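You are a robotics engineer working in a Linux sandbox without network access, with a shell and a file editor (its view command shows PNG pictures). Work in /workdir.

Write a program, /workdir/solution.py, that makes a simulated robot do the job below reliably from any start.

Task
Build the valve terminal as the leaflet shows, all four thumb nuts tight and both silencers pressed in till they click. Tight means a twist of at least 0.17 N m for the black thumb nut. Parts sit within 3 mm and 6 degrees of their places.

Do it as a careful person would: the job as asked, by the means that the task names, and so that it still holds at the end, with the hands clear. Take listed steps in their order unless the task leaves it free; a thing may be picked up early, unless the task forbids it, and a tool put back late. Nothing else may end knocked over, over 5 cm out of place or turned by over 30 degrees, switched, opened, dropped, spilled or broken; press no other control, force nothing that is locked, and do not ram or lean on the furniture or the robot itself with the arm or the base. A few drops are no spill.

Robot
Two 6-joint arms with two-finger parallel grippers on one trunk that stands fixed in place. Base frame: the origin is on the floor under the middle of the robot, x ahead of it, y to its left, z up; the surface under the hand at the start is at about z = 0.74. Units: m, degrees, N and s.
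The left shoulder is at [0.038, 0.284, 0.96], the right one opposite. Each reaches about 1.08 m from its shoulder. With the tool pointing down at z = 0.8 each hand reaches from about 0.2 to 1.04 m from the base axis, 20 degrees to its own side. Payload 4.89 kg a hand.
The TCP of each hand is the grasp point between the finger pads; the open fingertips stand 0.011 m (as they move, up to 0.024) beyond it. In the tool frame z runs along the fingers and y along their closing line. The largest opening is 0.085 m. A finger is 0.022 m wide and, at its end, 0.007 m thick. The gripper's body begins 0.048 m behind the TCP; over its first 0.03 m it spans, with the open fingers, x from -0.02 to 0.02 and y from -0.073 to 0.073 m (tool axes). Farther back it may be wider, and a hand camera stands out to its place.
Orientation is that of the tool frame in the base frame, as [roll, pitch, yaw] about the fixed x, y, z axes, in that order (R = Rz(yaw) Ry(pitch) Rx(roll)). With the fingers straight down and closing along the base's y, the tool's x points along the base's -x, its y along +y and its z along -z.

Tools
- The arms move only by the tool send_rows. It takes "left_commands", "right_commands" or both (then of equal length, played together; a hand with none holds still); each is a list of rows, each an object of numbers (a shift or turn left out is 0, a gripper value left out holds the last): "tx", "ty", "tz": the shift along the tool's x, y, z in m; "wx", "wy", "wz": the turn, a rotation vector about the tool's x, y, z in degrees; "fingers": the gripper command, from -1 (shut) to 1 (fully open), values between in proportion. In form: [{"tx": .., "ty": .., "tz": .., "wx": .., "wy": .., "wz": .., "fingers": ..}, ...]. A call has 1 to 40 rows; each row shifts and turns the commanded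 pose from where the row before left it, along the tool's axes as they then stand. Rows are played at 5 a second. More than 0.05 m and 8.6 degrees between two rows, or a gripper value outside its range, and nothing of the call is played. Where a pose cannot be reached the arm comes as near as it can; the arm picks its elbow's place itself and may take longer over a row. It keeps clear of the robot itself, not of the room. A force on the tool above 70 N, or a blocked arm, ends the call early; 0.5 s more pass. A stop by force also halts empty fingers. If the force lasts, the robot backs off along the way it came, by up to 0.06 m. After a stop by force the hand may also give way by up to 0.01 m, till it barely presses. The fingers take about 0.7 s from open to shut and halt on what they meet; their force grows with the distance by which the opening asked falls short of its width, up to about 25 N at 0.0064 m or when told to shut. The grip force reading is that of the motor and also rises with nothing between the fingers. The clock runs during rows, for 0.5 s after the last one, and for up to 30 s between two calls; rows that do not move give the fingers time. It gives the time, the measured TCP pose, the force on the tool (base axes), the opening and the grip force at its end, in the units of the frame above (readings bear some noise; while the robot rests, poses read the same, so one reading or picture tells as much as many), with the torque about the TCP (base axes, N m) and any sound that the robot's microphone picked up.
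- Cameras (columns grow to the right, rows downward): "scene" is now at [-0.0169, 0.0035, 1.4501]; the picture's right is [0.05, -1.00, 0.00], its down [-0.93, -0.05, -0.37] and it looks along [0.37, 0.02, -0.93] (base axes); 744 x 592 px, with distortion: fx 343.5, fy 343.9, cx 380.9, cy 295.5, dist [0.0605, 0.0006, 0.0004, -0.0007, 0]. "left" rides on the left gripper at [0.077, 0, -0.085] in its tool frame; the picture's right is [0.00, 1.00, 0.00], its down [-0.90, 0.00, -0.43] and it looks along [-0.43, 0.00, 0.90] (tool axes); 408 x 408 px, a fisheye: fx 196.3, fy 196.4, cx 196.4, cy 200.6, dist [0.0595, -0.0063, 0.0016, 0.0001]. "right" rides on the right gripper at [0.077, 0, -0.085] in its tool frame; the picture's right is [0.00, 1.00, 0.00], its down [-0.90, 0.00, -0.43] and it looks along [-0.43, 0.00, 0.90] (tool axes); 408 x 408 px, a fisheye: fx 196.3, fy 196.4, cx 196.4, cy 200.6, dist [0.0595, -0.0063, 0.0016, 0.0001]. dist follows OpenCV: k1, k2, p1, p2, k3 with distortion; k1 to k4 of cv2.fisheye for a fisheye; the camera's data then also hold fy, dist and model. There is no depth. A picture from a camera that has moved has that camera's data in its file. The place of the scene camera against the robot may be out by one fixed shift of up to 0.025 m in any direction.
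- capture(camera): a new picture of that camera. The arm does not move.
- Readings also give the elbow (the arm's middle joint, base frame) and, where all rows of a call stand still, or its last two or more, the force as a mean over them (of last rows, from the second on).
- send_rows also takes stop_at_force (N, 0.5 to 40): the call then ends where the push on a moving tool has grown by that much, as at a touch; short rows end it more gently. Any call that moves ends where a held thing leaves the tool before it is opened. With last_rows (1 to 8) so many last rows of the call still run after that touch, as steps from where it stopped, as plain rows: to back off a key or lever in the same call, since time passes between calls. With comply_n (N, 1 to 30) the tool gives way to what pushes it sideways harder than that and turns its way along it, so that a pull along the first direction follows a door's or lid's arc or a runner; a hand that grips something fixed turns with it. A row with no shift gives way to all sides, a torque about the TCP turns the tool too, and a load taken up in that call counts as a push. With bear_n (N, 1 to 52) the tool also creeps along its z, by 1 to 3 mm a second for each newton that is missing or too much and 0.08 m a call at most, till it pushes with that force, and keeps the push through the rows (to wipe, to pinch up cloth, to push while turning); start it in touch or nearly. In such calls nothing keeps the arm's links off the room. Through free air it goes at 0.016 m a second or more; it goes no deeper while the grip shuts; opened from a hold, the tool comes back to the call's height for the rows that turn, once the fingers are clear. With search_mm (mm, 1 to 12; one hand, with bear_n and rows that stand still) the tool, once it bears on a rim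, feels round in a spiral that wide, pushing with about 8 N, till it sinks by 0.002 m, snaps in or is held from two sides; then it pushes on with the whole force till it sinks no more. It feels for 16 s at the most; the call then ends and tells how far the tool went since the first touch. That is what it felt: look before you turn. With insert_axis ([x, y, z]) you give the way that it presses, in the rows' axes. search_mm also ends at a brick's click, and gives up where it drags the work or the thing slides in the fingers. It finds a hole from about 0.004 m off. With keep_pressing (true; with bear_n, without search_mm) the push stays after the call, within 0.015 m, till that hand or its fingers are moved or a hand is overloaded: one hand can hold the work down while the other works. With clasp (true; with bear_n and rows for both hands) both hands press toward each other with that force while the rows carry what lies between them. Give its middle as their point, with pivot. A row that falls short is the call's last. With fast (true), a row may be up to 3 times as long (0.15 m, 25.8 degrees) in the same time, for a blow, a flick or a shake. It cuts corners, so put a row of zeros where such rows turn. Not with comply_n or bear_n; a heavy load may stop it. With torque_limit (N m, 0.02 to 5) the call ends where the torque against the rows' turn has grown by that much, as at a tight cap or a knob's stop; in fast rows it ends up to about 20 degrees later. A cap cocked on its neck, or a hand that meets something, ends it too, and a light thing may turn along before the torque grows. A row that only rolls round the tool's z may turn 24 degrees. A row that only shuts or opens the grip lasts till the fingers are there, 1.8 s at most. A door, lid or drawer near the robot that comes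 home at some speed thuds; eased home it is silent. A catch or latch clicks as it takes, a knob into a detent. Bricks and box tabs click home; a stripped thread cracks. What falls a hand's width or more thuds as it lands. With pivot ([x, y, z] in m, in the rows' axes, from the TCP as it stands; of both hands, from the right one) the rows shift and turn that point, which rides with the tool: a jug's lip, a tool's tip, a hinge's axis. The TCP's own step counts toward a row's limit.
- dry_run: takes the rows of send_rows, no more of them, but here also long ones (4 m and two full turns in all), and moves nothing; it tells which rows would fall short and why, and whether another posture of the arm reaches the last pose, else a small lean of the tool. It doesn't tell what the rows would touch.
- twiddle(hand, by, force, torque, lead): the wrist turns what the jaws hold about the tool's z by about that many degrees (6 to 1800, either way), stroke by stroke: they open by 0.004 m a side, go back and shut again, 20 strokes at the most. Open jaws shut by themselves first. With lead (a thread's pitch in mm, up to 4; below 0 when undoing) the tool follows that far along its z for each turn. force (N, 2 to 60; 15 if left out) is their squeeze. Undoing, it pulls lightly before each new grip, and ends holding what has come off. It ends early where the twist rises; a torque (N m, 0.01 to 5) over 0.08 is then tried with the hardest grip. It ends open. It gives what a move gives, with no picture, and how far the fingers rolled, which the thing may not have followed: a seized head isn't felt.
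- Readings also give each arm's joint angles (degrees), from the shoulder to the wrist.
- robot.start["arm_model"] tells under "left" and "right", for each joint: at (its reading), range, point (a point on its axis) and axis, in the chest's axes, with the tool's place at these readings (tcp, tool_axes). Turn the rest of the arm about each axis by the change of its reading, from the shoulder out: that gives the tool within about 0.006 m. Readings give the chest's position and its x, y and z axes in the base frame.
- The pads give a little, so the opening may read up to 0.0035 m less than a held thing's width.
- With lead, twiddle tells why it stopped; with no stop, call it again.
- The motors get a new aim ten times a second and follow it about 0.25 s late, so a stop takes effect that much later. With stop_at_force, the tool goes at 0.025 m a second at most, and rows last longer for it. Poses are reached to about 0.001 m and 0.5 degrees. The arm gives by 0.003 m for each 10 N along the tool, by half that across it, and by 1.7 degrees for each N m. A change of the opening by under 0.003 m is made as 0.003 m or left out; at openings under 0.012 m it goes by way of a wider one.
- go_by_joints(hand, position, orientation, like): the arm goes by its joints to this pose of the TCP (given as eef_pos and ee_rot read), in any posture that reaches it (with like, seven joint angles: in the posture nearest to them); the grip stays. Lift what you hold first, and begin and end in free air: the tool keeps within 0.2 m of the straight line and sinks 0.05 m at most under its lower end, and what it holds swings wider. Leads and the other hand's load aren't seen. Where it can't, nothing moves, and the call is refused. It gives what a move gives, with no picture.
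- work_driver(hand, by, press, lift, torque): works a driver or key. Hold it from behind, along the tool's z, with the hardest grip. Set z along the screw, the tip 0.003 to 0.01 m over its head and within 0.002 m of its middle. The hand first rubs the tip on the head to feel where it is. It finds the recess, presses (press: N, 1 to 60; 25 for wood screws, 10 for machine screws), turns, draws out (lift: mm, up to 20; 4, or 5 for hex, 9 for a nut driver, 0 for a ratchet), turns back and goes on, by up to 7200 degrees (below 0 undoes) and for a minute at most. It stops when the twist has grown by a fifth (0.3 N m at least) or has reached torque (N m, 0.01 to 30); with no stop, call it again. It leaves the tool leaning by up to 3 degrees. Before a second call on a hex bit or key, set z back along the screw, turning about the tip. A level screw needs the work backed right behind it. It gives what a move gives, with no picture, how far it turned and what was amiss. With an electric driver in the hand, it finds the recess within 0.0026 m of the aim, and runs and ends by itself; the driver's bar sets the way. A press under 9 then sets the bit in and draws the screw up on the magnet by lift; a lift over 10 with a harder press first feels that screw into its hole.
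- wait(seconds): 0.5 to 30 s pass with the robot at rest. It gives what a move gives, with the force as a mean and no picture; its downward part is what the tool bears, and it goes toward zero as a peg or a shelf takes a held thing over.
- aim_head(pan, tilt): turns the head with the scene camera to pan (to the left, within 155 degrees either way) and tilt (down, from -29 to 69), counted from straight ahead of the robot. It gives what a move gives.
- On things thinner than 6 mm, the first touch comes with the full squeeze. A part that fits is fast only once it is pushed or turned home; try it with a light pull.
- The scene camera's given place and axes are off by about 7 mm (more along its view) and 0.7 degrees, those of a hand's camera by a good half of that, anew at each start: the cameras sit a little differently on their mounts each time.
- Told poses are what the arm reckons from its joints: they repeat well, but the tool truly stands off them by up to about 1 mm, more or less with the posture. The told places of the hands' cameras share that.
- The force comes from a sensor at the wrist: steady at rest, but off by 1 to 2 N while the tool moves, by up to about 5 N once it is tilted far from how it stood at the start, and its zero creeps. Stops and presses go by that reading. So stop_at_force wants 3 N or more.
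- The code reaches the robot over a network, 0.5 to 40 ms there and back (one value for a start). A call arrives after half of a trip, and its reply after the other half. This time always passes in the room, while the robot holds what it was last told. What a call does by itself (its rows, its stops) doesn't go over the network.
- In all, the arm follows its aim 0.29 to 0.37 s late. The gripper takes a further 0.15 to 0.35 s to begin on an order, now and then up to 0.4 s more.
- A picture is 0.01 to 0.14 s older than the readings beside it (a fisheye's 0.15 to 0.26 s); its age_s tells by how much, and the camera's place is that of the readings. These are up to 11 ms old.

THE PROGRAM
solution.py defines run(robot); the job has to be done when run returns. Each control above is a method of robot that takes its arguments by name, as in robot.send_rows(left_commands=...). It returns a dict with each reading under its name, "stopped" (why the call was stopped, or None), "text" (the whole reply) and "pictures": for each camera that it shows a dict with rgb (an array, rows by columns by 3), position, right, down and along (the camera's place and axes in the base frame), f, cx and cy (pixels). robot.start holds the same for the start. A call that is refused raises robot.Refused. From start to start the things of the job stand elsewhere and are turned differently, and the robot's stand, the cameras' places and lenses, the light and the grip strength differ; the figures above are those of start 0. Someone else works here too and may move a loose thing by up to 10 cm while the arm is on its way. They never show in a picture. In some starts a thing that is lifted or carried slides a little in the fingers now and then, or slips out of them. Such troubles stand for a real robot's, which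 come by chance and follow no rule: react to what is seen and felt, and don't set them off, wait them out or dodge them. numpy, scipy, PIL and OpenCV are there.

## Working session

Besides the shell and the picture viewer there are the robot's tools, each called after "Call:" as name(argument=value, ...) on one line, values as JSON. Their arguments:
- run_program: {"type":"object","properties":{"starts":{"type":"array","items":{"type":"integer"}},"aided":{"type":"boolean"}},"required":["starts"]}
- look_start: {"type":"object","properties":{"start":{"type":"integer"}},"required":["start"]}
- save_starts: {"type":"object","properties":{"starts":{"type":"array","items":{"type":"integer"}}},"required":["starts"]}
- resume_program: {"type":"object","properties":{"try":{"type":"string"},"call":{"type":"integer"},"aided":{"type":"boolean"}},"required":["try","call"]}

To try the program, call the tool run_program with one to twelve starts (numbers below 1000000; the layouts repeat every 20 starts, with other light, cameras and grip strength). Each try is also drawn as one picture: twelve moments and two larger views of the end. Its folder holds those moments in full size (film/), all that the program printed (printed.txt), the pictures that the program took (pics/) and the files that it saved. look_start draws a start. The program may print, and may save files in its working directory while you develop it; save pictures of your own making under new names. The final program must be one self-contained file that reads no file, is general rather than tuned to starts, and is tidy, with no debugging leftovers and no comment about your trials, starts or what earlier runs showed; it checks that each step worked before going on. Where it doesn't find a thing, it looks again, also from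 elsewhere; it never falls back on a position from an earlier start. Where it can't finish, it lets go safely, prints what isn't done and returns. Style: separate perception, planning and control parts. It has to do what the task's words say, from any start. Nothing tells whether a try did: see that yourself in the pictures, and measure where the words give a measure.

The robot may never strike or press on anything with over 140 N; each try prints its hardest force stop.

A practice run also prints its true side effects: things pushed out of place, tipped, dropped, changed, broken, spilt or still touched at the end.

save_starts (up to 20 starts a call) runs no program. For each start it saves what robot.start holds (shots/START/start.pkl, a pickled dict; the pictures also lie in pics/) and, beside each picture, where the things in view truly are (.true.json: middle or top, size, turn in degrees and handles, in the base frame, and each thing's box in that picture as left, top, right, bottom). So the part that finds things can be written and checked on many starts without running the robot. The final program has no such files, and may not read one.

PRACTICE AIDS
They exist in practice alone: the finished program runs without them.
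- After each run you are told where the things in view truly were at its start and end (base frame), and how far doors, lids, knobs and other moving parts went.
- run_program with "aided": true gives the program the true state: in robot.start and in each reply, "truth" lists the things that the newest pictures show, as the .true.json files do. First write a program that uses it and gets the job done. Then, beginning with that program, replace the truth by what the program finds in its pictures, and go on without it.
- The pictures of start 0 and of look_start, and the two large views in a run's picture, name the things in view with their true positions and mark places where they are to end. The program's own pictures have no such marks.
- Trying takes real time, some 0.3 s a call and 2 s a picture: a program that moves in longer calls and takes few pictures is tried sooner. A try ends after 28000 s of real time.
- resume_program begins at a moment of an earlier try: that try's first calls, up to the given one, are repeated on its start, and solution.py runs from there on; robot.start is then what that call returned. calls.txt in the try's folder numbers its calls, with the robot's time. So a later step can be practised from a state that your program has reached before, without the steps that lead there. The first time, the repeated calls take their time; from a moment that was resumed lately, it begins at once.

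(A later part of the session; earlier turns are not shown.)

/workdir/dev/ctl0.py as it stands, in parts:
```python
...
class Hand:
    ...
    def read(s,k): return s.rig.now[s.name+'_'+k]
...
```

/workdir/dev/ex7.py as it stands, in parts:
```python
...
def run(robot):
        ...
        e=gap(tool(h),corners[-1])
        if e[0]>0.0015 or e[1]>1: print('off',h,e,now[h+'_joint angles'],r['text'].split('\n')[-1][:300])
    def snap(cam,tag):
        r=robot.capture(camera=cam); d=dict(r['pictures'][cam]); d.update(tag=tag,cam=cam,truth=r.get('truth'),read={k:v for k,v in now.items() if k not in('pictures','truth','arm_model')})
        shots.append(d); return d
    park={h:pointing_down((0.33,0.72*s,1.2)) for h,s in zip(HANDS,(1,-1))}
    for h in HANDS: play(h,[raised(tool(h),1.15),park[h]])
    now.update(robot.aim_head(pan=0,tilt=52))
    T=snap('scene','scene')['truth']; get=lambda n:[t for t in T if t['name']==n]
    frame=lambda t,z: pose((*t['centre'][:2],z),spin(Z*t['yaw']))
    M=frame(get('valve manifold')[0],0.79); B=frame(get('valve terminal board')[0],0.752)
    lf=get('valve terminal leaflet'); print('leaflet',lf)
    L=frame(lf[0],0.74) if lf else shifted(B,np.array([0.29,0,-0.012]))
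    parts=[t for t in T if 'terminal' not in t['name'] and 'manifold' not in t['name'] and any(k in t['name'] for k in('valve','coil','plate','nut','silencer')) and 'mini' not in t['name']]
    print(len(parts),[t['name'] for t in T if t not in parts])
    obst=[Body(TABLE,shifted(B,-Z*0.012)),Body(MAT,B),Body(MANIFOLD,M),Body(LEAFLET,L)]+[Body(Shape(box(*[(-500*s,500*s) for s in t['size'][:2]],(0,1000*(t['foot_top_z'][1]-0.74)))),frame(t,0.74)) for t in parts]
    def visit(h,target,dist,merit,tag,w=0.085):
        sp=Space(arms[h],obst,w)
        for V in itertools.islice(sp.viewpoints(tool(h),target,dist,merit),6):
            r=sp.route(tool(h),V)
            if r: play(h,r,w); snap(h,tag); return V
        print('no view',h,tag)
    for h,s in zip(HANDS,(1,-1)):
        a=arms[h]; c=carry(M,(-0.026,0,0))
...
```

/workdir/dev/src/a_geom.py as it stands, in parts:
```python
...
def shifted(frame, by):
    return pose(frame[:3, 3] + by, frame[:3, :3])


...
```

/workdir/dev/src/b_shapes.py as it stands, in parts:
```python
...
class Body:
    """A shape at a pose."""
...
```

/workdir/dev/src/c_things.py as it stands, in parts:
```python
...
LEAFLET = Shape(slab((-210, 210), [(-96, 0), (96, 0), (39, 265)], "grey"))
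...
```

Call:
run_program(starts=[0,3,4,6,9,10,11,12,14,15,18,19], aided=true)

```text
start 0: the program crashed; ended at 10 s after 4 calls; force stops 0; side effects: none; picture: runs/009_start0/film.png
truly, at the start (base frame, m): valve manifold middle [0.374, 0.023, 0.806], turned -37.0 degrees; blue valve middle [0.351, 0.46, 0.753], turned 27.0 degrees; solenoid coil middle [0.294, 0.363, 0.767], turned -72.0 degrees; green valve middle [0.424, 0.233, 0.774], turned -21.0 degrees; solenoid coil middle [0.351, 0.307, 0.767], turned -71.0 degrees; orange valve middle [0.518, 0.449, 0.77], turned -41.0 degrees; solenoid coil middle [0.339, 0.258, 0.767], turned 92.0 degrees; red blanking plate middle [0.391, -0.342, 0.76], turned -95.0 degrees; black thumb nut middle [0.284, -0.185, 0.759], turned -81.0 degrees; black thumb nut middle [0.237, -0.151, 0.759], turned -178.0 degrees; black thumb nut middle [0.244, -0.265, 0.759], turned 146.0 degrees; black thumb nut middle [0.482, -0.229, 0.759], turned -90.0 degrees; white silencer middle [0.552, -0.222, 0.767], turned 72.0 degrees; white silencer middle [0.288, -0.343, 0.779], turned -33.0 degrees; valve terminal leaflet middle [0.738, -0.016, 0.873], turned -90.0 degrees; valve terminal board middle [0.383, 0.03, 0.755], turned -90.0 degrees
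truly, at the end (base frame, m): valve manifold middle [0.374, 0.023, 0.806], turned -37.0 degrees; blue valve middle [0.351, 0.46, 0.753], turned 27.0 degrees; solenoid coil middle [0.294, 0.363, 0.767], turned -72.0 degrees; green valve middle [0.424, 0.233, 0.774], turned -21.0 degrees; solenoid coil middle [0.351, 0.307, 0.767], turned -71.0 degrees; orange valve middle [0.518, 0.449, 0.77], turned -41.0 degrees; solenoid coil middle [0.339, 0.258, 0.767], turned 92.0 degrees; red blanking plate middle [0.391, -0.342, 0.76], turned -95.0 degrees; black thumb nut middle [0.284, -0.185, 0.759], turned -81.0 degrees; black thumb nut middle [0.237, -0.151, 0.759], turned -178.0 degrees; black thumb nut middle [0.244, -0.265, 0.759], turned 146.0 degrees; black thumb nut middle [0.482, -0.229, 0.759], turned -90.0 degrees; white silencer middle [0.552, -0.222, 0.767], turned 72.0 degrees; white silencer middle [0.288, -0.343, 0.779], turned -33.0 degrees
Traceback (most recent call last):
  File "solution.py", line 403, in run
    M=frame(get('valve manifold')[0],0.79); B=frame(get('valve terminal board')[0],0.752)
                                                    ~~~~~~~~~~~~~~~~~~~~~~~~~~~^^^
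IndexError: list index out of range

start 3: the program crashed; ended at 10 s after 4 calls; force stops 0; side effects: none; picture: runs/009_start3/film.png
truly, at the start (base frame, m): valve manifold middle [0.583, 0.08, 0.806], turned -90.0 degrees; blue valve middle [0.634, 0.297, 0.774], turned 95.0 degrees; solenoid coil middle [0.592, 0.347, 0.767], turned 80.0 degrees; green valve middle [0.409, 0.226, 0.774], turned -141.0 degrees; solenoid coil middle [0.487, 0.235, 0.767], turned -177.0 degrees; orange valve middle [0.461, 0.31, 0.774], turned -100.0 degrees; solenoid coil middle [0.435, 0.117, 0.767], turned 107.0 degrees; red blanking plate middle [0.393, -0.116, 0.76], turned -26.0 degrees; black thumb nut middle [0.451, -0.33, 0.752], turned 111.0 degrees; black thumb nut middle [0.632, -0.279, 0.759], turned 34.0 degrees; black thumb nut middle [0.544, -0.132, 0.759], turned 15.0 degrees; black thumb nut middle [0.487, 0.019, 0.759], turned 36.0 degrees; white silencer middle [0.688, -0.165, 0.779], turned -88.0 degrees; white silencer middle [0.406, -0.015, 0.779], turned 77.0 degrees; valve terminal board middle [0.533, 0.08, 0.755], turned -90.0 degrees; valve terminal leaflet middle [0.864, 0.011, 0.873], turned -83.0 degrees
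truly, at the end (base frame, m): valve manifold middle [0.583, 0.08, 0.806], turned -90.0 degrees; blue valve middle [0.634, 0.297, 0.774], turned 95.0 degrees; solenoid coil middle [0.592, 0.347, 0.767], turned 80.0 degrees; green valve middle [0.409, 0.226, 0.774], turned -141.0 degrees; solenoid coil middle [0.487, 0.235, 0.767], turned -177.0 degrees; orange valve middle [0.461, 0.31, 0.774], turned -100.0 degrees; solenoid coil middle [0.435, 0.117, 0.767], turned 107.0 degrees; red blanking plate middle [0.393, -0.116, 0.76], turned -26.0 degrees; black thumb nut middle [0.451, -0.33, 0.752], turned 111.0 degrees; black thumb nut middle [0.632, -0.279, 0.759], turned 34.0 degrees; black thumb nut middle [0.544, -0.132, 0.759], turned 15.0 degrees; black thumb nut middle [0.487, 0.019, 0.759], turned 36.0 degrees; white silencer middle [0.688, -0.165, 0.779], turned -88.0 degrees; white silencer middle [0.406, -0.015, 0.779], turned 77.0 degrees
Traceback (most recent call last):
  File "solution.py", line 403, in run
    M=frame(get('valve manifold')[0],0.79); B=frame(get('valve terminal board')[0],0.752)
                                                    ~~~~~~~~~~~~~~~~~~~~~~~~~~~^^^
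IndexError: list index out of range

start 4: the program crashed; ended at 10 s after 4 calls; force stops 0; side effects: none; picture: runs/009_start4/film.png
truly, at the start (base frame, m): valve manifold middle [0.583, 0.08, 0.806], turned -90.0 degrees; blue valve middle [0.473, 0.285, 0.774], turned 71.0 degrees; solenoid coil middle [0.482, 0.503, 0.754], turned -38.0 degrees; green valve middle [0.465, 0.069, 0.774], turned 178.0 degrees; solenoid coil middle [0.723, 0.241, 0.754], turned -87.0 degrees; orange valve middle [0.661, 0.465, 0.774], turned -69.0 degrees; solenoid coil middle [0.397, 0.208, 0.767], turned -163.0 degrees; red blanking plate middle [0.522, -0.253, 0.76], turned 3.0 degrees; black thumb nut middle [0.703, 0.064, 0.75], turned -65.0 degrees; black thumb nut middle [0.447, -0.232, 0.759], turned -123.0 degrees; black thumb nut middle [0.394, 0.031, 0.759], turned 122.0 degrees; black thumb nut middle [0.445, 0.143, 0.759], turned 93.0 degrees; white silencer middle [0.415, -0.184, 0.779], turned -141.0 degrees; white silencer middle [0.397, -0.135, 0.779], turned -161.0 degrees; valve terminal leaflet middle [0.88, 0.18, 0.873], turned -93.0 degrees; valve terminal board middle [0.533, 0.08, 0.755], turned -90.0 degrees
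truly, at the end (base frame, m): valve manifold middle [0.583, 0.08, 0.806], turned -90.0 degrees; blue valve middle [0.473, 0.285, 0.774], turned 71.0 degrees; solenoid coil middle [0.482, 0.503, 0.754], turned -38.0 degrees; green valve middle [0.465, 0.069, 0.774], turned 178.0 degrees; solenoid coil middle [0.723, 0.241, 0.754], turned -87.0 degrees; orange valve middle [0.661, 0.465, 0.774], turned -69.0 degrees; solenoid coil middle [0.397, 0.208, 0.767], turned -163.0 degrees; red blanking plate middle [0.522, -0.253, 0.76], turned 3.0 degrees; black thumb nut middle [0.703, 0.064, 0.75], turned -65.0 degrees; black thumb nut middle [0.447, -0.232, 0.759], turned -123.0 degrees; black thumb nut middle [0.394, 0.031, 0.759], turned 122.0 degrees; black thumb nut middle [0.445, 0.143, 0.759], turned 93.0 degrees; white silencer middle [0.415, -0.184, 0.779], turned -141.0 degrees; white silencer middle [0.397, -0.135, 0.779], turned -161.0 degrees
off right (np.float64(0.0016401219466856882), np.float64(0.10000000000000081)) [-67.5, -14.5, 0.0, 94.1, 79.6, 90.0, -67.5] head pan, tilt: [6.5, 53.0]
Traceback (most recent call last):
  File "solution.py", line 403, in run
    M=frame(get('valve manifold')[0],0.79); B=frame(get('valve terminal board')[0],0.752)
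                                                    ~~~~~~~~~~~~~~~~~~~~~~~~~~~^^^
IndexError: list index out of range

start 6: the program crashed; ended at 11 s after 4 calls; force stops 0; side effects: none; picture: runs/009_start6/film.png
truly, at the start (base frame, m): valve manifold middle [0.482, 0.031, 0.806], turned -89.0 degrees; blue valve middle [0.632, 0.339, 0.753], turned -158.0 degrees; solenoid coil middle [0.287, 0.301, 0.767], turned 23.0 degrees; green valve middle [0.435, 0.237, 0.774], turned 77.0 degrees; solenoid coil middle [0.364, 0.451, 0.76], turned -33.0 degrees; orange valve middle [0.462, 0.299, 0.774], turned -91.0 degrees; solenoid coil middle [0.295, 0.187, 0.767], turned 153.0 degrees; red blanking plate middle [0.335, 0.027, 0.76], turned 18.0 degrees; black thumb nut middle [0.324, -0.346, 0.759], turned 118.0 degrees; black thumb nut middle [0.558, -0.227, 0.759], turned 123.0 degrees; black thumb nut middle [0.493, -0.316, 0.759], turned -175.0 degrees; black thumb nut middle [0.603, -0.1, 0.752], turned -63.0 degrees; white silencer middle [0.329, -0.09, 0.779], turned 27.0 degrees; white silencer middle [0.413, -0.407, 0.749], turned -4.0 degrees; valve terminal leaflet middle [0.772, 0.012, 0.873], turned -86.0 degrees; valve terminal board middle [0.432, 0.031, 0.755], turned -89.0 degrees
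truly, at the end (base frame, m): valve manifold middle [0.482, 0.031, 0.806], turned -89.0 degrees; blue valve middle [0.632, 0.339, 0.753], turned -158.0 degrees; solenoid coil middle [0.287, 0.301, 0.767], turned 23.0 degrees; green valve middle [0.435, 0.237, 0.774], turned 77.0 degrees; solenoid coil middle [0.364, 0.451, 0.76], turned -33.0 degrees; orange valve middle [0.462, 0.299, 0.774], turned -91.0 degrees; solenoid coil middle [0.295, 0.187, 0.767], turned 153.0 degrees; red blanking plate middle [0.335, 0.027, 0.76], turned 18.0 degrees; black thumb nut middle [0.324, -0.346, 0.759], turned 118.0 degrees; black thumb nut middle [0.558, -0.227, 0.759], turned 123.0 degrees; black thumb nut middle [0.493, -0.316, 0.759], turned -175.0 degrees; black thumb nut middle [0.603, -0.1, 0.752], turned -63.0 degrees; white silencer middle [0.329, -0.09, 0.779], turned 27.0 degrees; white silencer middle [0.413, -0.407, 0.749], turned -4.0 degrees
Traceback (most recent call last):
  File "solution.py", line 403, in run
    M=frame(get('valve manifold')[0],0.79); B=frame(get('valve terminal board')[0],0.752)
                                                    ~~~~~~~~~~~~~~~~~~~~~~~~~~~^^^
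IndexError: list index out of range

start 9: the program crashed; ended at 11 s after 4 calls; force stops 0; side effects: none; picture: runs/009_start9/film.png
truly, at the start (base frame, m): valve manifold middle [0.49, -0.023, 0.805], turned 178.0 degrees; blue valve middle [0.552, 0.121, 0.774], turned 103.0 degrees; solenoid coil middle [0.498, 0.275, 0.767], turned 61.0 degrees; green valve middle [0.443, 0.164, 0.774], turned 81.0 degrees; solenoid coil middle [0.297, 0.019, 0.767], turned 119.0 degrees; orange valve middle [0.311, 0.373, 0.774], turned 14.0 degrees; solenoid coil middle [0.572, 0.465, 0.754], turned -45.0 degrees; red blanking plate middle [0.605, -0.238, 0.758], turned -66.0 degrees; black thumb nut middle [0.386, 0.112, 0.759], turned 47.0 degrees; black thumb nut middle [0.398, -0.183, 0.759], turned -141.0 degrees; black thumb nut middle [0.392, -0.382, 0.75], turned -1.0 degrees; black thumb nut middle [0.483, -0.354, 0.759], turned 27.0 degrees; white silencer middle [0.281, -0.191, 0.779], turned -149.0 degrees; white silencer middle [0.334, -0.303, 0.779], turned 39.0 degrees; valve terminal leaflet middle [0.789, -0.027, 0.873], turned -86.0 degrees; valve terminal board middle [0.433, 0.03, 0.755], turned -90.0 degrees
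truly, at the end (base frame, m): valve manifold middle [0.49, -0.023, 0.805], turned 178.0 degrees; blue valve middle [0.552, 0.121, 0.774], turned 103.0 degrees; solenoid coil middle [0.498, 0.275, 0.767], turned 61.0 degrees; green valve middle [0.443, 0.164, 0.774], turned 81.0 degrees; solenoid coil middle [0.297, 0.019, 0.767], turned 119.0 degrees; orange valve middle [0.311, 0.373, 0.774], turned 14.0 degrees; solenoid coil middle [0.572, 0.465, 0.754], turned -45.0 degrees; red blanking plate middle [0.605, -0.238, 0.758], turned -66.0 degrees; black thumb nut middle [0.386, 0.112, 0.759], turned 47.0 degrees; black thumb nut middle [0.398, -0.183, 0.759], turned -141.0 degrees; black thumb nut middle [0.392, -0.382, 0.75], turned -1.0 degrees; black thumb nut middle [0.483, -0.354, 0.759], turned 27.0 degrees; white silencer middle [0.281, -0.191, 0.779], turned -149.0 degrees; white silencer middle [0.334, -0.303, 0.779], turned 39.0 degrees
Traceback (most recent call last):
  File "solution.py", line 403, in run
    M=frame(get('valve manifold')[0],0.79); B=frame(get('valve terminal board')[0],0.752)
                                                    ~~~~~~~~~~~~~~~~~~~~~~~~~~~^^^
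IndexError: list index out of range

start 10: the program crashed; ended at 10 s after 4 calls; force stops 0; side effects: none; picture: runs/009_start10/film.png
truly, at the start (base frame, m): valve manifold middle [0.736, -0.053, 0.806], turned -89.0 degrees; blue valve middle [0.601, 0.074, 0.774], turned -129.0 degrees; solenoid coil middle [0.658, 0.313, 0.767], turned 68.0 degrees; green valve middle [0.752, 0.157, 0.774], turned -93.0 degrees; solenoid coil middle [0.827, 0.114, 0.767], turned 3.0 degrees; orange valve middle [0.759, 0.311, 0.774], turned -148.0 degrees; solenoid coil middle [0.572, 0.339, 0.767], turned -167.0 degrees; red blanking plate middle [0.828, -0.443, 0.76], turned 102.0 degrees; black thumb nut middle [0.535, -0.252, 0.759], turned 136.0 degrees; black thumb nut middle [0.842, -0.357, 0.759], turned -16.0 degrees; black thumb nut middle [0.556, -0.161, 0.759], turned 153.0 degrees; black thumb nut middle [0.785, -0.316, 0.759], turned 68.0 degrees; white silencer middle [0.613, -0.068, 0.779], turned -153.0 degrees; white silencer middle [0.855, -0.183, 0.767], turned 37.0 degrees; valve terminal board middle [0.686, -0.054, 0.755], turned -89.0 degrees
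truly, at the end (base frame, m): valve manifold middle [0.736, -0.053, 0.806], turned -89.0 degrees; blue valve middle [0.601, 0.074, 0.774], turned -129.0 degrees; solenoid coil middle [0.658, 0.313, 0.767], turned 68.0 degrees; green valve middle [0.752, 0.157, 0.774], turned -93.0 degrees; solenoid coil middle [0.827, 0.114, 0.767], turned 3.0 degrees; orange valve middle [0.759, 0.311, 0.774], turned -148.0 degrees; solenoid coil middle [0.572, 0.339, 0.767], turned -167.0 degrees; red blanking plate middle [0.828, -0.443, 0.76], turned 102.0 degrees; black thumb nut middle [0.535, -0.252, 0.759], turned 136.0 degrees; black thumb nut middle [0.842, -0.357, 0.759], turned -16.0 degrees; black thumb nut middle [0.556, -0.161, 0.759], turned 153.0 degrees; black thumb nut middle [0.785, -0.316, 0.759], turned 68.0 degrees; white silencer middle [0.613, -0.068, 0.779], turned -153.0 degrees; white silencer middle [0.855, -0.183, 0.767], turned 37.0 degrees
Traceback (most recent call last):
  File "solution.py", line 403, in run
    M=frame(get('valve manifold')[0],0.79); B=frame(get('valve terminal board')[0],0.752)
                                                    ~~~~~~~~~~~~~~~~~~~~~~~~~~~^^^
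IndexError: list index out of range

start 11: the program crashed; ended at 10 s after 4 calls; force stops 0; side effects: none; picture: runs/009_start11/film.png
truly, at the start (base frame, m): valve manifold middle [0.662, 0.079, 0.806], turned 84.0 degrees; blue valve middle [0.58, 0.333, 0.774], turned -22.0 degrees; solenoid coil middle [0.553, 0.141, 0.767], turned -174.0 degrees; green valve middle [0.466, 0.278, 0.774], turned 74.0 degrees; solenoid coil middle [0.642, 0.501, 0.767], turned 71.0 degrees; orange valve middle [0.723, 0.435, 0.774], turned 86.0 degrees; solenoid coil middle [0.467, 0.129, 0.767], turned 3.0 degrees; red blanking plate middle [0.559, -0.267, 0.76], turned -36.0 degrees; black thumb nut middle [0.704, -0.131, 0.759], turned -25.0 degrees; black thumb nut middle [0.756, -0.254, 0.752], turned -90.0 degrees; black thumb nut middle [0.728, -0.195, 0.759], turned -66.0 degrees; black thumb nut middle [0.442, -0.226, 0.759], turned 163.0 degrees; white silencer middle [0.459, -0.115, 0.779], turned -28.0 degrees; white silencer middle [0.583, -0.131, 0.779], turned -112.0 degrees; valve terminal board middle [0.586, 0.105, 0.755], turned -90.0 degrees
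truly, at the end (base frame, m): valve manifold middle [0.662, 0.079, 0.806], turned 84.0 degrees; blue valve middle [0.58, 0.333, 0.774], turned -22.0 degrees; solenoid coil middle [0.553, 0.141, 0.767], turned -174.0 degrees; green valve middle [0.466, 0.278, 0.774], turned 74.0 degrees; solenoid coil middle [0.642, 0.501, 0.767], turned 71.0 degrees; orange valve middle [0.723, 0.435, 0.774], turned 86.0 degrees; solenoid coil middle [0.467, 0.129, 0.767], turned 3.0 degrees; red blanking plate middle [0.559, -0.267, 0.76], turned -36.0 degrees; black thumb nut middle [0.704, -0.131, 0.759], turned -25.0 degrees; black thumb nut middle [0.756, -0.254, 0.752], turned -90.0 degrees; black thumb nut middle [0.728, -0.195, 0.759], turned -66.0 degrees; black thumb nut middle [0.442, -0.226, 0.759], turned 163.0 degrees; white silencer middle [0.459, -0.115, 0.779], turned -28.0 degrees; white silencer middle [0.583, -0.131, 0.779], turned -112.0 degrees
Traceback (most recent call last):
  File "solution.py", line 403, in run
    M=frame(get('valve manifold')[0],0.79); B=frame(get('valve terminal board')[0],0.752)
                                                    ~~~~~~~~~~~~~~~~~~~~~~~~~~~^^^
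IndexError: list index out of range

start 12: the program crashed; ended at 10 s after 4 calls; force stops 0; side effects: none; picture: runs/009_start12/film.png
truly, at the start (base frame, m): valve manifold middle [0.429, -0.015, 0.806], turned -90.0 degrees; blue valve middle [0.253, 0.058, 0.774], turned -86.0 degrees; solenoid coil middle [0.412, 0.371, 0.767], turned 49.0 degrees; green valve middle [0.558, 0.11, 0.77], turned -33.0 degrees; solenoid coil middle [0.526, 0.368, 0.767], turned 165.0 degrees; orange valve middle [0.327, 0.253, 0.774], turned -106.0 degrees; solenoid coil middle [0.575, 0.206, 0.754], turned -104.0 degrees; red blanking plate middle [0.398, -0.239, 0.76], turned 23.0 degrees; black thumb nut middle [0.319, -0.116, 0.759], turned 151.0 degrees; black thumb nut middle [0.29, -0.05, 0.759], turned -53.0 degrees; black thumb nut middle [0.259, -0.387, 0.759], turned 98.0 degrees; black thumb nut middle [0.24, -0.17, 0.759], turned -63.0 degrees; white silencer middle [0.584, -0.041, 0.749], turned 99.0 degrees; white silencer middle [0.524, -0.323, 0.779], turned 134.0 degrees; valve terminal leaflet middle [0.728, -0.08, 0.873], turned -87.0 degrees; valve terminal board middle [0.379, -0.015, 0.755], turned -90.0 degrees
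truly, at the end (base frame, m): valve manifold middle [0.429, -0.015, 0.806], turned -90.0 degrees; blue valve middle [0.253, 0.058, 0.774], turned -86.0 degrees; solenoid coil middle [0.412, 0.371, 0.767], turned 49.0 degrees; green valve middle [0.558, 0.11, 0.77], turned -33.0 degrees; solenoid coil middle [0.526, 0.368, 0.767], turned 165.0 degrees; orange valve middle [0.327, 0.253, 0.774], turned -106.0 degrees; solenoid coil middle [0.575, 0.206, 0.754], turned -104.0 degrees; red blanking plate middle [0.398, -0.239, 0.76], turned 23.0 degrees; black thumb nut middle [0.319, -0.116, 0.759], turned 151.0 degrees; black thumb nut middle [0.29, -0.05, 0.759], turned -53.0 degrees; black thumb nut middle [0.259, -0.387, 0.759], turned 98.0 degrees; black thumb nut middle [0.24, -0.17, 0.759], turned -63.0 degrees; white silencer middle [0.584, -0.041, 0.749], turned 99.0 degrees; white silencer middle [0.524, -0.323, 0.779], turned 134.0 degrees
Traceback (most recent call last):
  File "solution.py", line 403, in run
    M=frame(get('valve manifold')[0],0.79); B=frame(get('valve terminal board')[0],0.752)
                                                    ~~~~~~~~~~~~~~~~~~~~~~~~~~~^^^
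IndexError: list index out of range

start 14: the program crashed; ended at 11 s after 4 calls; force stops 0; side effects: none; picture: runs/009_start14/film.png
truly, at the start (base frame, m): valve manifold middle [0.475, -0.092, 0.806], turned 176.0 degrees; blue valve middle [0.581, 0.41, 0.753], turned -86.0 degrees; solenoid coil middle [0.316, 0.203, 0.767], turned 36.0 degrees; green valve middle [0.553, 0.139, 0.774], turned 91.0 degrees; solenoid coil middle [0.345, 0.069, 0.767], turned -24.0 degrees; orange valve middle [0.565, 0.082, 0.774], turned 70.0 degrees; solenoid coil middle [0.374, 0.136, 0.767], turned 54.0 degrees; red blanking plate middle [0.445, 0.038, 0.76], turned 77.0 degrees; black thumb nut middle [0.511, -0.427, 0.759], turned 133.0 degrees; black thumb nut middle [0.327, -0.328, 0.759], turned 109.0 degrees; black thumb nut middle [0.566, -0.269, 0.759], turned 111.0 degrees; black thumb nut middle [0.523, -0.332, 0.759], turned 174.0 degrees; white silencer middle [0.503, -0.231, 0.779], turned 70.0 degrees; white silencer middle [0.581, -0.422, 0.779], turned 161.0 degrees; valve terminal leaflet middle [0.785, -0.014, 0.873], turned -91.0 degrees; valve terminal board middle [0.46, -0.034, 0.755], turned -90.0 degrees
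truly, at the end (base frame, m): valve manifold middle [0.475, -0.092, 0.806], turned 176.0 degrees; blue valve middle [0.581, 0.41, 0.753], turned -86.0 degrees; solenoid coil middle [0.316, 0.203, 0.767], turned 36.0 degrees; green valve middle [0.553, 0.139, 0.774], turned 91.0 degrees; solenoid coil middle [0.345, 0.069, 0.767], turned -24.0 degrees; orange valve middle [0.565, 0.082, 0.774], turned 70.0 degrees; solenoid coil middle [0.374, 0.136, 0.767], turned 54.0 degrees; red blanking plate middle [0.445, 0.038, 0.76], turned 77.0 degrees; black thumb nut middle [0.511, -0.427, 0.759], turned 133.0 degrees; black thumb nut middle [0.327, -0.328, 0.759], turned 109.0 degrees; black thumb nut middle [0.566, -0.269, 0.759], turned 111.0 degrees; black thumb nut middle [0.523, -0.332, 0.759], turned 174.0 degrees; white silencer middle [0.503, -0.231, 0.779], turned 70.0 degrees; white silencer middle [0.581, -0.422, 0.779], turned 161.0 degrees
off right (np.float64(0.001513274595042121), np.float64(0.10000000000000081)) [-67.5, -14.5, 0.0, 94.2, 79.6, 90.0, -67.5] head pan, tilt: [1.5, 56.4]
Traceback (most recent call last):
  File "solution.py", line 403, in run
    M=frame(get('valve manifold')[0],0.79); B=frame(get('valve terminal board')[0],0.752)
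                                                    ~~~~~~~~~~~~~~~~~~~~~~~~~~~^^^
IndexError: list index out of range

start 15: the program crashed; ended at 10 s after 4 calls; force stops 0; side effects: none; picture: runs/009_start15/film.png
truly, at the start (base frame, m): valve manifold middle [0.433, 0.03, 0.806], turned -90.0 degrees; blue valve middle [0.54, 0.414, 0.774], turned -72.0 degrees; solenoid coil middle [0.323, 0.103, 0.767], turned 45.0 degrees; green valve middle [0.444, 0.217, 0.774], turned 84.0 degrees; solenoid coil middle [0.345, 0.244, 0.767], turned 100.0 degrees; orange valve middle [0.392, 0.467, 0.759], turned -157.0 degrees; solenoid coil middle [0.564, 0.224, 0.76], turned -79.0 degrees; red blanking plate middle [0.424, -0.214, 0.76], turned 33.0 degrees; black thumb nut middle [0.491, -0.321, 0.759], turned -166.0 degrees; black thumb nut middle [0.354, -0.179, 0.759], turned 107.0 degrees; black thumb nut middle [0.434, -0.382, 0.75], turned -71.0 degrees; black thumb nut middle [0.529, -0.172, 0.759], turned 22.0 degrees; white silencer middle [0.337, -0.038, 0.779], turned -105.0 degrees; white silencer middle [0.257, -0.337, 0.779], turned -78.0 degrees; valve terminal board middle [0.383, 0.03, 0.755], turned -90.0 degrees; valve terminal leaflet middle [0.73, 0.08, 0.873], turned -91.0 degrees
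truly, at the end (base frame, m): valve manifold middle [0.433, 0.03, 0.806], turned -90.0 degrees; blue valve middle [0.54, 0.414, 0.774], turned -72.0 degrees; solenoid coil middle [0.323, 0.103, 0.767], turned 45.0 degrees; green valve middle [0.444, 0.217, 0.774], turned 84.0 degrees; solenoid coil middle [0.345, 0.244, 0.767], turned 100.0 degrees; orange valve middle [0.392, 0.467, 0.759], turned -157.0 degrees; solenoid coil middle [0.564, 0.224, 0.76], turned -79.0 degrees; red blanking plate middle [0.424, -0.214, 0.76], turned 33.0 degrees; black thumb nut middle [0.491, -0.321, 0.759], turned -166.0 degrees; black thumb nut middle [0.354, -0.179, 0.759], turned 107.0 degrees; black thumb nut middle [0.434, -0.382, 0.75], turned -71.0 degrees; black thumb nut middle [0.529, -0.172, 0.759], turned 22.0 degrees; white silencer middle [0.337, -0.038, 0.779], turned -105.0 degrees; white silencer middle [0.257, -0.337, 0.779], turned -78.0 degrees
Traceback (most recent call last):
  File "solution.py", line 403, in run
    M=frame(get('valve manifold')[0],0.79); B=frame(get('valve terminal board')[0],0.752)
                                                    ~~~~~~~~~~~~~~~~~~~~~~~~~~~^^^
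IndexError: list index out of range

start 18: the program crashed; ended at 10 s after 4 calls; force stops 0; side effects: none; picture: runs/009_start18/film.png
truly, at the start (base frame, m): valve manifold middle [0.445, -0.017, 0.806], turned 105.0 degrees; blue valve middle [0.503, 0.255, 0.774], turned -85.0 degrees; solenoid coil middle [0.3, 0.113, 0.767], turned -116.0 degrees; green valve middle [0.545, 0.183, 0.774], turned 113.0 degrees; solenoid coil middle [0.313, 0.273, 0.767], turned -178.0 degrees; orange valve middle [0.367, 0.402, 0.77], turned -9.0 degrees; solenoid coil middle [0.389, 0.201, 0.767], turned 87.0 degrees; red blanking plate middle [0.534, -0.417, 0.76], turned 1.0 degrees; black thumb nut middle [0.603, -0.098, 0.752], turned -122.0 degrees; black thumb nut middle [0.477, -0.356, 0.759], turned 63.0 degrees; black thumb nut middle [0.576, -0.41, 0.759], turned -9.0 degrees; black thumb nut middle [0.496, -0.302, 0.759], turned -7.0 degrees; white silencer middle [0.625, -0.019, 0.749], turned -95.0 degrees; white silencer middle [0.36, -0.404, 0.779], turned 101.0 degrees; valve terminal leaflet middle [0.752, 0.007, 0.873], turned -93.0 degrees; valve terminal board middle [0.433, -0.02, 0.755], turned -90.0 degrees
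truly, at the end (base frame, m): valve manifold middle [0.445, -0.017, 0.806], turned 105.0 degrees; blue valve middle [0.503, 0.255, 0.774], turned -85.0 degrees; solenoid coil middle [0.3, 0.113, 0.767], turned -116.0 degrees; green valve middle [0.545, 0.183, 0.774], turned 113.0 degrees; solenoid coil middle [0.313, 0.273, 0.767], turned -178.0 degrees; orange valve middle [0.367, 0.402, 0.77], turned -9.0 degrees; solenoid coil middle [0.389, 0.201, 0.767], turned 87.0 degrees; red blanking plate middle [0.534, -0.417, 0.76], turned 1.0 degrees; black thumb nut middle [0.603, -0.098, 0.752], turned -122.0 degrees; black thumb nut middle [0.477, -0.356, 0.759], turned 63.0 degrees; black thumb nut middle [0.576, -0.41, 0.759], turned -9.0 degrees; black thumb nut middle [0.496, -0.302, 0.759], turned -7.0 degrees; white silencer middle [0.625, -0.019, 0.749], turned -95.0 degrees; white silencer middle [0.36, -0.404, 0.779], turned 101.0 degrees
Traceback (most recent call last):
  File "solution.py", line 403, in run
    M=frame(get('valve manifold')[0],0.79); B=frame(get('valve terminal board')[0],0.752)
                                                    ~~~~~~~~~~~~~~~~~~~~~~~~~~~^^^
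IndexError: list index out of range

start 19: the program crashed; ended at 10 s after 4 calls; force stops 0; side effects: none; picture: runs/009_start19/film.png
truly, at the start (base frame, m): valve manifold middle [0.794, -0.023, 0.806], turned -90.0 degrees; blue valve middle [0.893, 0.177, 0.774], turned 49.0 degrees; solenoid coil middle [0.662, 0.04, 0.767], turned 29.0 degrees; green valve middle [0.785, 0.163, 0.774], turned 79.0 degrees; solenoid coil middle [0.616, 0.365, 0.767], turned -59.0 degrees; orange valve middle [0.674, 0.3, 0.774], turned -92.0 degrees; solenoid coil middle [0.723, 0.368, 0.767], turned -156.0 degrees; red blanking plate middle [0.821, -0.282, 0.76], turned 16.0 degrees; black thumb nut middle [0.9, -0.296, 0.759], turned -142.0 degrees; black thumb nut middle [0.601, -0.33, 0.759], turned -82.0 degrees; black thumb nut middle [0.761, -0.394, 0.759], turned 8.0 degrees; black thumb nut middle [0.668, -0.337, 0.759], turned -113.0 degrees; white silencer middle [0.597, -0.17, 0.779], turned -108.0 degrees; white silencer middle [0.754, -0.295, 0.779], turned -166.0 degrees; valve terminal board middle [0.744, -0.023, 0.755], turned -90.0 degrees
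truly, at the end (base frame, m): valve manifold middle [0.794, -0.023, 0.806], turned -90.0 degrees; blue valve middle [0.893, 0.177, 0.774], turned 49.0 degrees; solenoid coil middle [0.662, 0.04, 0.767], turned 29.0 degrees; green valve middle [0.785, 0.163, 0.774], turned 79.0 degrees; solenoid coil middle [0.616, 0.365, 0.767], turned -59.0 degrees; orange valve middle [0.674, 0.3, 0.774], turned -92.0 degrees; solenoid coil middle [0.723, 0.368, 0.767], turned -156.0 degrees; red blanking plate middle [0.821, -0.282, 0.76], turned 16.0 degrees; black thumb nut middle [0.9, -0.296, 0.759], turned -142.0 degrees; black thumb nut middle [0.601, -0.33, 0.759], turned -82.0 degrees; black thumb nut middle [0.761, -0.394, 0.759], turned 8.0 degrees; black thumb nut middle [0.668, -0.337, 0.759], turned -113.0 degrees; white silencer middle [0.597, -0.17, 0.779], turned -108.0 degrees; white silencer middle [0.754, -0.295, 0.779], turned -166.0 degrees
Traceback (most recent call last):
  File "solution.py", line 403, in run
    M=frame(get('valve manifold')[0],0.79); B=frame(get('valve terminal board')[0],0.752)
                                                    ~~~~~~~~~~~~~~~~~~~~~~~~~~~^^^
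IndexError: list index out of range
```

```bash
cd /workdir/dev; python - <<'EOF'
s=open('ex7.py').read()
s=s.replace("T=snap('scene','scene')['truth']; get","snap('scene','scene'); T=robot.start['truth']; get")
s=s.replace("Body(LEAFLET,L)]+","Body(LEAFLET,L)]+([] if lf else [Body(LEAFLET,shifted(L,Y*d)) for d in (-0.13,0.13)])+")
open('ex7.py','w').write(s)
s=open('fake.py').read()
s=s.replace("s.n=0","s.n=0; s.start['truth']=s.T")
open('fake.py','w').write(s)
EOF
cat src/a_geom.py src/b_shapes.py src/c_things.py src/k_arm.py src/l_space.py ex7.py > ../solution.py; python fake.py 19 | tail -2
```

```text
real 9.811184644699097 cpu 10.647009766 t 164.4999999999994
19 pictures 58
```

Call:
run_program(starts=[9], aided=true)

```text
start 9: the program ran to its end; ended at 146 s after 123 calls; force stops 0; side effects: none; picture: runs/010_start9/film.png
truly, at the start (base frame, m): valve manifold middle [0.49, -0.023, 0.805], turned 178.0 degrees; blue valve middle [0.552, 0.121, 0.774], turned 103.0 degrees; solenoid coil middle [0.498, 0.275, 0.767], turned 61.0 degrees; green valve middle [0.443, 0.164, 0.774], turned 81.0 degrees; solenoid coil middle [0.297, 0.019, 0.767], turned 119.0 degrees; orange valve middle [0.311, 0.373, 0.774], turned 14.0 degrees; solenoid coil middle [0.572, 0.465, 0.754], turned -45.0 degrees; red blanking plate middle [0.605, -0.238, 0.758], turned -66.0 degrees; black thumb nut middle [0.386, 0.112, 0.759], turned 47.0 degrees; black thumb nut middle [0.398, -0.183, 0.759], turned -141.0 degrees; black thumb nut middle [0.392, -0.382, 0.75], turned -1.0 degrees; black thumb nut middle [0.483, -0.354, 0.759], turned 27.0 degrees; white silencer middle [0.281, -0.191, 0.779], turned -149.0 degrees; white silencer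 middle [0.334, -0.303, 0.779], turned 39.0 degrees; valve terminal leaflet middle [0.789, -0.027, 0.873], turned -86.0 degrees; valve terminal board middle [0.433, 0.03, 0.755], turned -90.0 degrees
truly, at the end (base frame, m): valve manifold middle [0.49, -0.023, 0.805], turned 178.0 degrees; blue valve middle [0.552, 0.121, 0.774], turned 103.0 degrees; solenoid coil middle [0.498, 0.275, 0.767], turned 61.0 degrees; green valve middle [0.443, 0.164, 0.774], turned 81.0 degrees; solenoid coil middle [0.297, 0.019, 0.767], turned 119.0 degrees; orange valve middle [0.311, 0.373, 0.774], turned 14.0 degrees; solenoid coil middle [0.572, 0.465, 0.754], turned -45.0 degrees; red blanking plate middle [0.605, -0.238, 0.758], turned -66.0 degrees; black thumb nut middle [0.386, 0.112, 0.759], turned 47.0 degrees; black thumb nut middle [0.398, -0.183, 0.759], turned -141.0 degrees; black thumb nut middle [0.392, -0.382, 0.75], turned -1.0 degrees; black thumb nut middle [0.483, -0.354, 0.759], turned 27.0 degrees; white silencer middle [0.281, -0.191, 0.779], turned -149.0 degrees; white silencer middle [0.334, -0.303, 0.779], turned 39.0 degrees; valve terminal board middle [0.433, 0.03, 0.755], turned -90.0 degrees
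(164.30009929804257)) [25.4, 13.2, 0.0, 107.1, 120.2, 89.9, -48.9] head pan, tilt: [0.1, 52.0]
off right (np.float64(0.129956639436991), np.float64(19.926284562516397)) [25.4, 13.2, 0.0, 107.0, 120.2, 89.9, -48.9] head pan, tilt: [0.1, 52.0]
off right (np.float64(0.05841411464218224), np.float64(30.300409568977102)) [20.8, 2.3, 0.0, 119.4, 121.8, 89.9, -9.5] head pan, tilt: [0.1, 52.0]
off right (np.float64(0.2581803008499828), np.float64(30.300161152232135)) [20.8, 2.3, 0.0, 119.4, 121.7, 89.9, -9.6] head pan, tilt: [0.1, 52.0]
off right (np.float64(0.3109414041535433), np.float64(29.80016398528719)) [20.3, 2.3, 0.0, 119.5, 121.7, 89.9, -9.5] head pan, tilt: [0.1, 52.0]
off right (np.float64(0.3396959306424046), np.float64(0.24487766449526957)) [30.1, 23.9, 0.0, 94.7, 118.7, 90.2, 30.0] head pan, tilt: [0.1, 52.0]
off right (np.float64(0.4189123322455308), np.float64(30.100649092427762)) [30.2, 23.9, 0.0, 94.8, 118.8, 90.1, 30.1] head pan, tilt: [0.1, 52.0]
off right (np.float64(0.4322050207945298), np.float64(75.60022500614946)) [30.2, 23.9, 0.0, 94.7, 118.8, 90.1, 30.6] head pan, tilt: [0.1, 52.0]
off right (np.float64(0.1332367698638176), np.float64(23.00021446318358)) [13.9, 13.8, 0.0, 126.7, 140.5, 90.1, -23.1] head pan, tilt: [0.1, 52.0]
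off right (np.float64(0.06844384559622575), np.float64(88.00005138472454)) [14.0, 13.7, 0.0, 126.7, 140.6, 90.1, -23.0] head pan, tilt: [0.1, 52.0]
off right (np.float64(0.22851099009385722), np.float64(7.003391629826876)) [14.0, 13.1, 0.0, 126.5, 139.7, 90.1, -23.0] head pan, tilt: [0.1, 52.0]
off right (np.float64(0.1154201724954166), np.float64(7.0013393992660715)) [14.0, 13.1, 0.0, 126.5, 139.7, 90.1, -23.0] head pan, tilt: [0.1, 52.0]
off right (np.float64(0.21425837206513076), np.float64(52.00026618852464)) [14.0, 13.1, 0.0, 126.5, 139.7, 90.1, -23.0] head pan, tilt: [0.1, 52.0]
off right (np.float64(0.2291012541488381), np.float64(7.0013393992660715)) [14.0, 13.1, 0.0, 126.5, 139.7, 90.1, -23.0] head pan, tilt: [0.1, 52.0]
off right (np.float64(0.2533823230779579), np.float64(2.6999999999999877)) [-2.4, -2.4, 0.0, 132.4, 130.1, 90.0, -119.7] head pan, tilt: [0.1, 52.0]
off right (np.float64(0.3020072638286158), np.float64(27.300179671386342)) [-2.5, -2.3, 0.0, 132.4, 130.0, 89.9, -119.8] head pan, tilt: [0.1, 52.0]
off right (np.float64(0.20344557011643186), np.float64(3.7013506351845833)) [-2.5, -2.3, 0.0, 132.4, 130.0, 89.9, -119.8] head pan, tilt: [0.1, 52.0]
real 117.82274270057678 cpu 9.85445579 t 146.5
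```

```bash
cd /workdir; cut -c1-420 runs/010_start9/printed.txt | head -30; sed -n 1,200p runs/010_start9/calls.txt | awk '{printf "%s:%s:%s ", $1,$2,substr($4,1,4)}'
```

```text
leaflet [{'name': 'valve terminal leaflet', 'centre': [0.789, -0.027, 0.873], 'size': [0.42, 0.193, 0.265], 'yaw': -86.0, 'tilt': 0, 'foot_top_z': [0.74, 1.005]}]
13 ['valve manifold', 'valve terminal leaflet', 'valve terminal board']
{'stopped': None, 'text': 'every row is in reach', 'every row is in reach': '', 'pictures': {}}
{'stopped': None, 'text': "left hand would fall short: row 2 (row 2: the arm would meet the robot's body; short by 0.151 m and 0.0 degrees; no clear posture reaches the last pose from here; it does with the tool turned by [11.0, -11.0, 0.0] degrees about the base axes)", 'left hand would fall short': "row 2 (row 2: the arm would meet the robot's body; short by 0.151 m and 0.0 degrees; no clear posture reaches the las
{'stopped': None, 'text': 'left hand would fall short: row 1, 2 (row 1: joint 3 at its end (1 is at the shoulder); short by 0.366 m and 0.0 degrees; no clear posture reaches the last pose from here)', 'left hand would fall short': 'row 1, 2 (row 1: joint 3 at its end (1 is at the shoulder); short by 0.366 m and 0.0 degrees; no clear posture reaches the last pose from here)', 'pictures': {}}
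off left (np.float64(0.0017256679169111349), np.float64(0.4901825039101924)) [-28.1, -18.2, 0.0, 136.1, 117.9, 90.3, -28.5] head pan, tilt: [0.1, 52.0]
off left (np.float64(0.00175298802286374), np.float64(0.17315466812085495)) [20.4, -2.1, 0.0, 145.1, 143.1, 89.9, 110.3] head pan, tilt: [0.1, 52.0]
off left (np.float64(0.010081591155594162), np.float64(0.1000000000000008)) [60.7, 35.4, 0.0, 87.8, 123.2, 89.9, 150.7] head pan, tilt: [0.1, 52.0]
off left (np.float64(0.09260350965271243), np.float64(140.5000156659294)) [60.6, 35.5, 0.0, 87.8, 123.1, 89.9, 150.2] head pan, tilt: [0.1, 52.0]
off left (np.float64(1.0163809276053934), np.float64(89.5000440156629)) [60.6, 35.2, 0.0, 87.6, 122.8, 89.9, 150.2] head pan, tilt: [0.1, 52.0]
off right (np.float64(0.13334576138707108), np.float64(13.500650028415041)) [25.3, 13.0, 0.0, 107.0, 119.9, 89.9, -51.1] head pan, tilt: [0.1, 52.0]
off right (np.float64(0.16779496598845065), np.float64(75.80019936489643)) [25.5, 13.5, 0.0, 106.5, 120.0, 89.9, -50.3] head pan, tilt: [0.1, 52.0]
off right (np.float64(0.07028318294083838), np.float64(164.30009929804257)) [25.4, 13.2, 0.0, 107.1, 120.2, 89.9, -48.9] head pan, tilt: [0.1, 52.0]
off right (np.float64(0.129956639436991), np.float64(19.926284562516397)) [25.4, 13.2, 0.0, 107.0, 120.2, 89.9, -48.9] head pan, tilt: [0.1, 52.0]
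off right (np.float64(0.05841411464218224), np.float64(30.300409568977102)) [20.8, 2.3, 0.0, 119.4, 121.8, 89.9, -9.5] head pan, tilt: [0.1, 52.0]
off right (np.float64(0.2581803008499828), np.float64(30.300161152232135)) [20.8, 2.3, 0.0, 119.4, 121.7, 89.9, -9.6] head pan, tilt: [0.1, 52.0]
off right (np.float64(0.3109414041535433), np.float64(29.80016398528719)) [20.3, 2.3, 0.0, 119.5, 121.7, 89.9, -9.5] head pan, tilt: [0.1, 52.0]
off right (np.float64(0.3396959306424046), np.float64(0.24487766449526957)) [30.1, 23.9, 0.0, 94.7, 118.7, 90.2, 30.0] head pan, tilt: [0.1, 52.0]
off right (np.float64(0.4189123322455308), np.float64(30.100649092427762)) [30.2, 23.9, 0.0, 94.8, 118.8, 90.1, 30.1] head pan, tilt: [0.1, 52.0]
off right (np.float64(0.4322050207945298), np.float64(75.60022500614946)) [30.2, 23.9, 0.0, 94.7, 118.8, 90.1, 30.6] head pan, tilt: [0.1, 52.0]
off right (np.float64(0.1332367698638176), np.float64(23.00021446318358)) [13.9, 13.8, 0.0, 126.7, 140.5, 90.1, -23.1] head pan, tilt: [0.1, 52.0]
off right (np.float64(0.06844384559622575), np.float64(88.00005138472454)) [14.0, 13.7, 0.0, 126.7, 140.6, 90.1, -23.0] head pan, tilt: [0.1, 52.0]
off right (np.float64(0.22851099009385722), np.float64(7.003391629826876)) [14.0, 13.1, 0.0, 126.5, 139.7, 90.1, -23.0] head pan, tilt: [0.1, 52.0]
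off right (np.float64(0.1154201724954166), np.float64(7.0013393992660715)) [14.0, 13.1, 0.0, 126.5, 139.7, 90.1, -23.0] head pan, tilt: [0.1, 52.0]
off right (np.float64(0.21425837206513076), np.float64(52.00026618852464)) [14.0, 13.1, 0.0, 126.5, 139.7, 90.1, -23.0] head pan, tilt: [0.1, 52.0]
off right (np.float64(0.2291012541488381), np.float64(7.0013393992660715)) [14.0, 13.1, 0.0, 126.5, 139.7, 90.1, -23.0] head pan, tilt: [0.1, 52.0]
off right (np.float64(0.2533823230779579), np.float64(2.6999999999999877)) [-2.4, -2.4, 0.0, 132.4, 130.1, 90.0, -119.7] head pan, tilt: [0.1, 52.0]
off right (np.float64(0.3020072638286158), np.float64(27.300179671386342)) [-2.5, -2.3, 0.0, 132.4, 130.0, 89.9, -119.8] head pan, tilt: [0.1, 52.0]
off right (np.float64(0.20344557011643186), np.float64(3.7013506351845833)) [-2.5, -2.3, 0.0, 132.4, 130.0, 89.9, -119.8] head pan, tilt: [0.1, 52.0]
real 117.82274270057678 cpu 9.85445579 t 146.5
1:4.5:send 2:9.5:send 3:10.6:aim_ 4:10.6:capt 5:10.7:dry_ 6:10.7:dry_ 7:10.7:dry_ 8:16.9:send 9:16.9:capt 10:21.6:send 11:21.6:capt 12:25.3:send 13:25.3:capt 14:27.5:send 15:27.5:capt 16:29.9:send 17:29.9:capt 18:32.6:send 19:32.6:capt 20:35.1:send 21:35.1:capt 22:37.5:send 23:37.5:capt 24:40.0:send 25:40.0:capt 26:42.4:send 27:42.4:capt 28:44.9:send 29:44.9:capt 30:47.1:send 31:47.1:capt 32:49.1:send 33:49.1:capt 34:50.8:send 35:50.8:capt 36:52.6:send 37:52.6:capt 38:54.5:send 39:54.5:capt 40:56.4:send 41:56.4:capt 42:60.0:send 43:60.0:capt 44:62.0:send 45:62.0:capt 46:63.7:send 47:63.7:capt 48:65.5:send 49:65.5:capt 50:68.0:send 51:68.0:capt 52:69.8:send 53:69.8:capt 54:75.0:send 55:75.0:capt 56:77.0:send 57:77.0:capt 58:78.7:send 59:78.7:capt 60:83.1:send 61:83.2:capt 62:85.2:send 63:85.2:capt 64:90.0:send 65:90.0:capt 66:91.7:send 67:91.7:capt 68:93.2:send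 69:93.2:capt 70:94.1:send 71:99.7:send 72:99.7:capt 73:101.7:send 74:101.7:capt 75:102.8:send 76:102.8:capt 77:103.8:send 78:103.8:capt 79:106.1:send 80:106.1:capt 81:107.2:send 82:107.2:capt 83:108.2:send 84:108.2:capt 85:110.5:send 86:110.5:capt 87:112.5:send 88:112.6:capt 89:113.5:send 90:113.6:capt 91:115.1:send 92:115.1:capt 93:118.7:send 94:118.7:capt 95:120.7:send 96:120.7:capt 97:122.6:send 98:122.6:capt 99:124.4:send 100:124.4:capt 101:125.7:send 102:125.7:capt 103:127.2:send 104:127.2:capt 105:128.8:send 106:128.8:capt 107:129.8:send 108:129.8:capt 109:131.3:send 110:131.3:capt 111:133.0:send 112:133.0:capt 113:134.8:send 114:134.8:capt 115:138.1:send 116:138.1:capt 117:139.9:send 118:139.9:capt 119:140.9:send 120:140.9:capt 121:142.4:send 122:142.4:capt 123:146.5:send 
```

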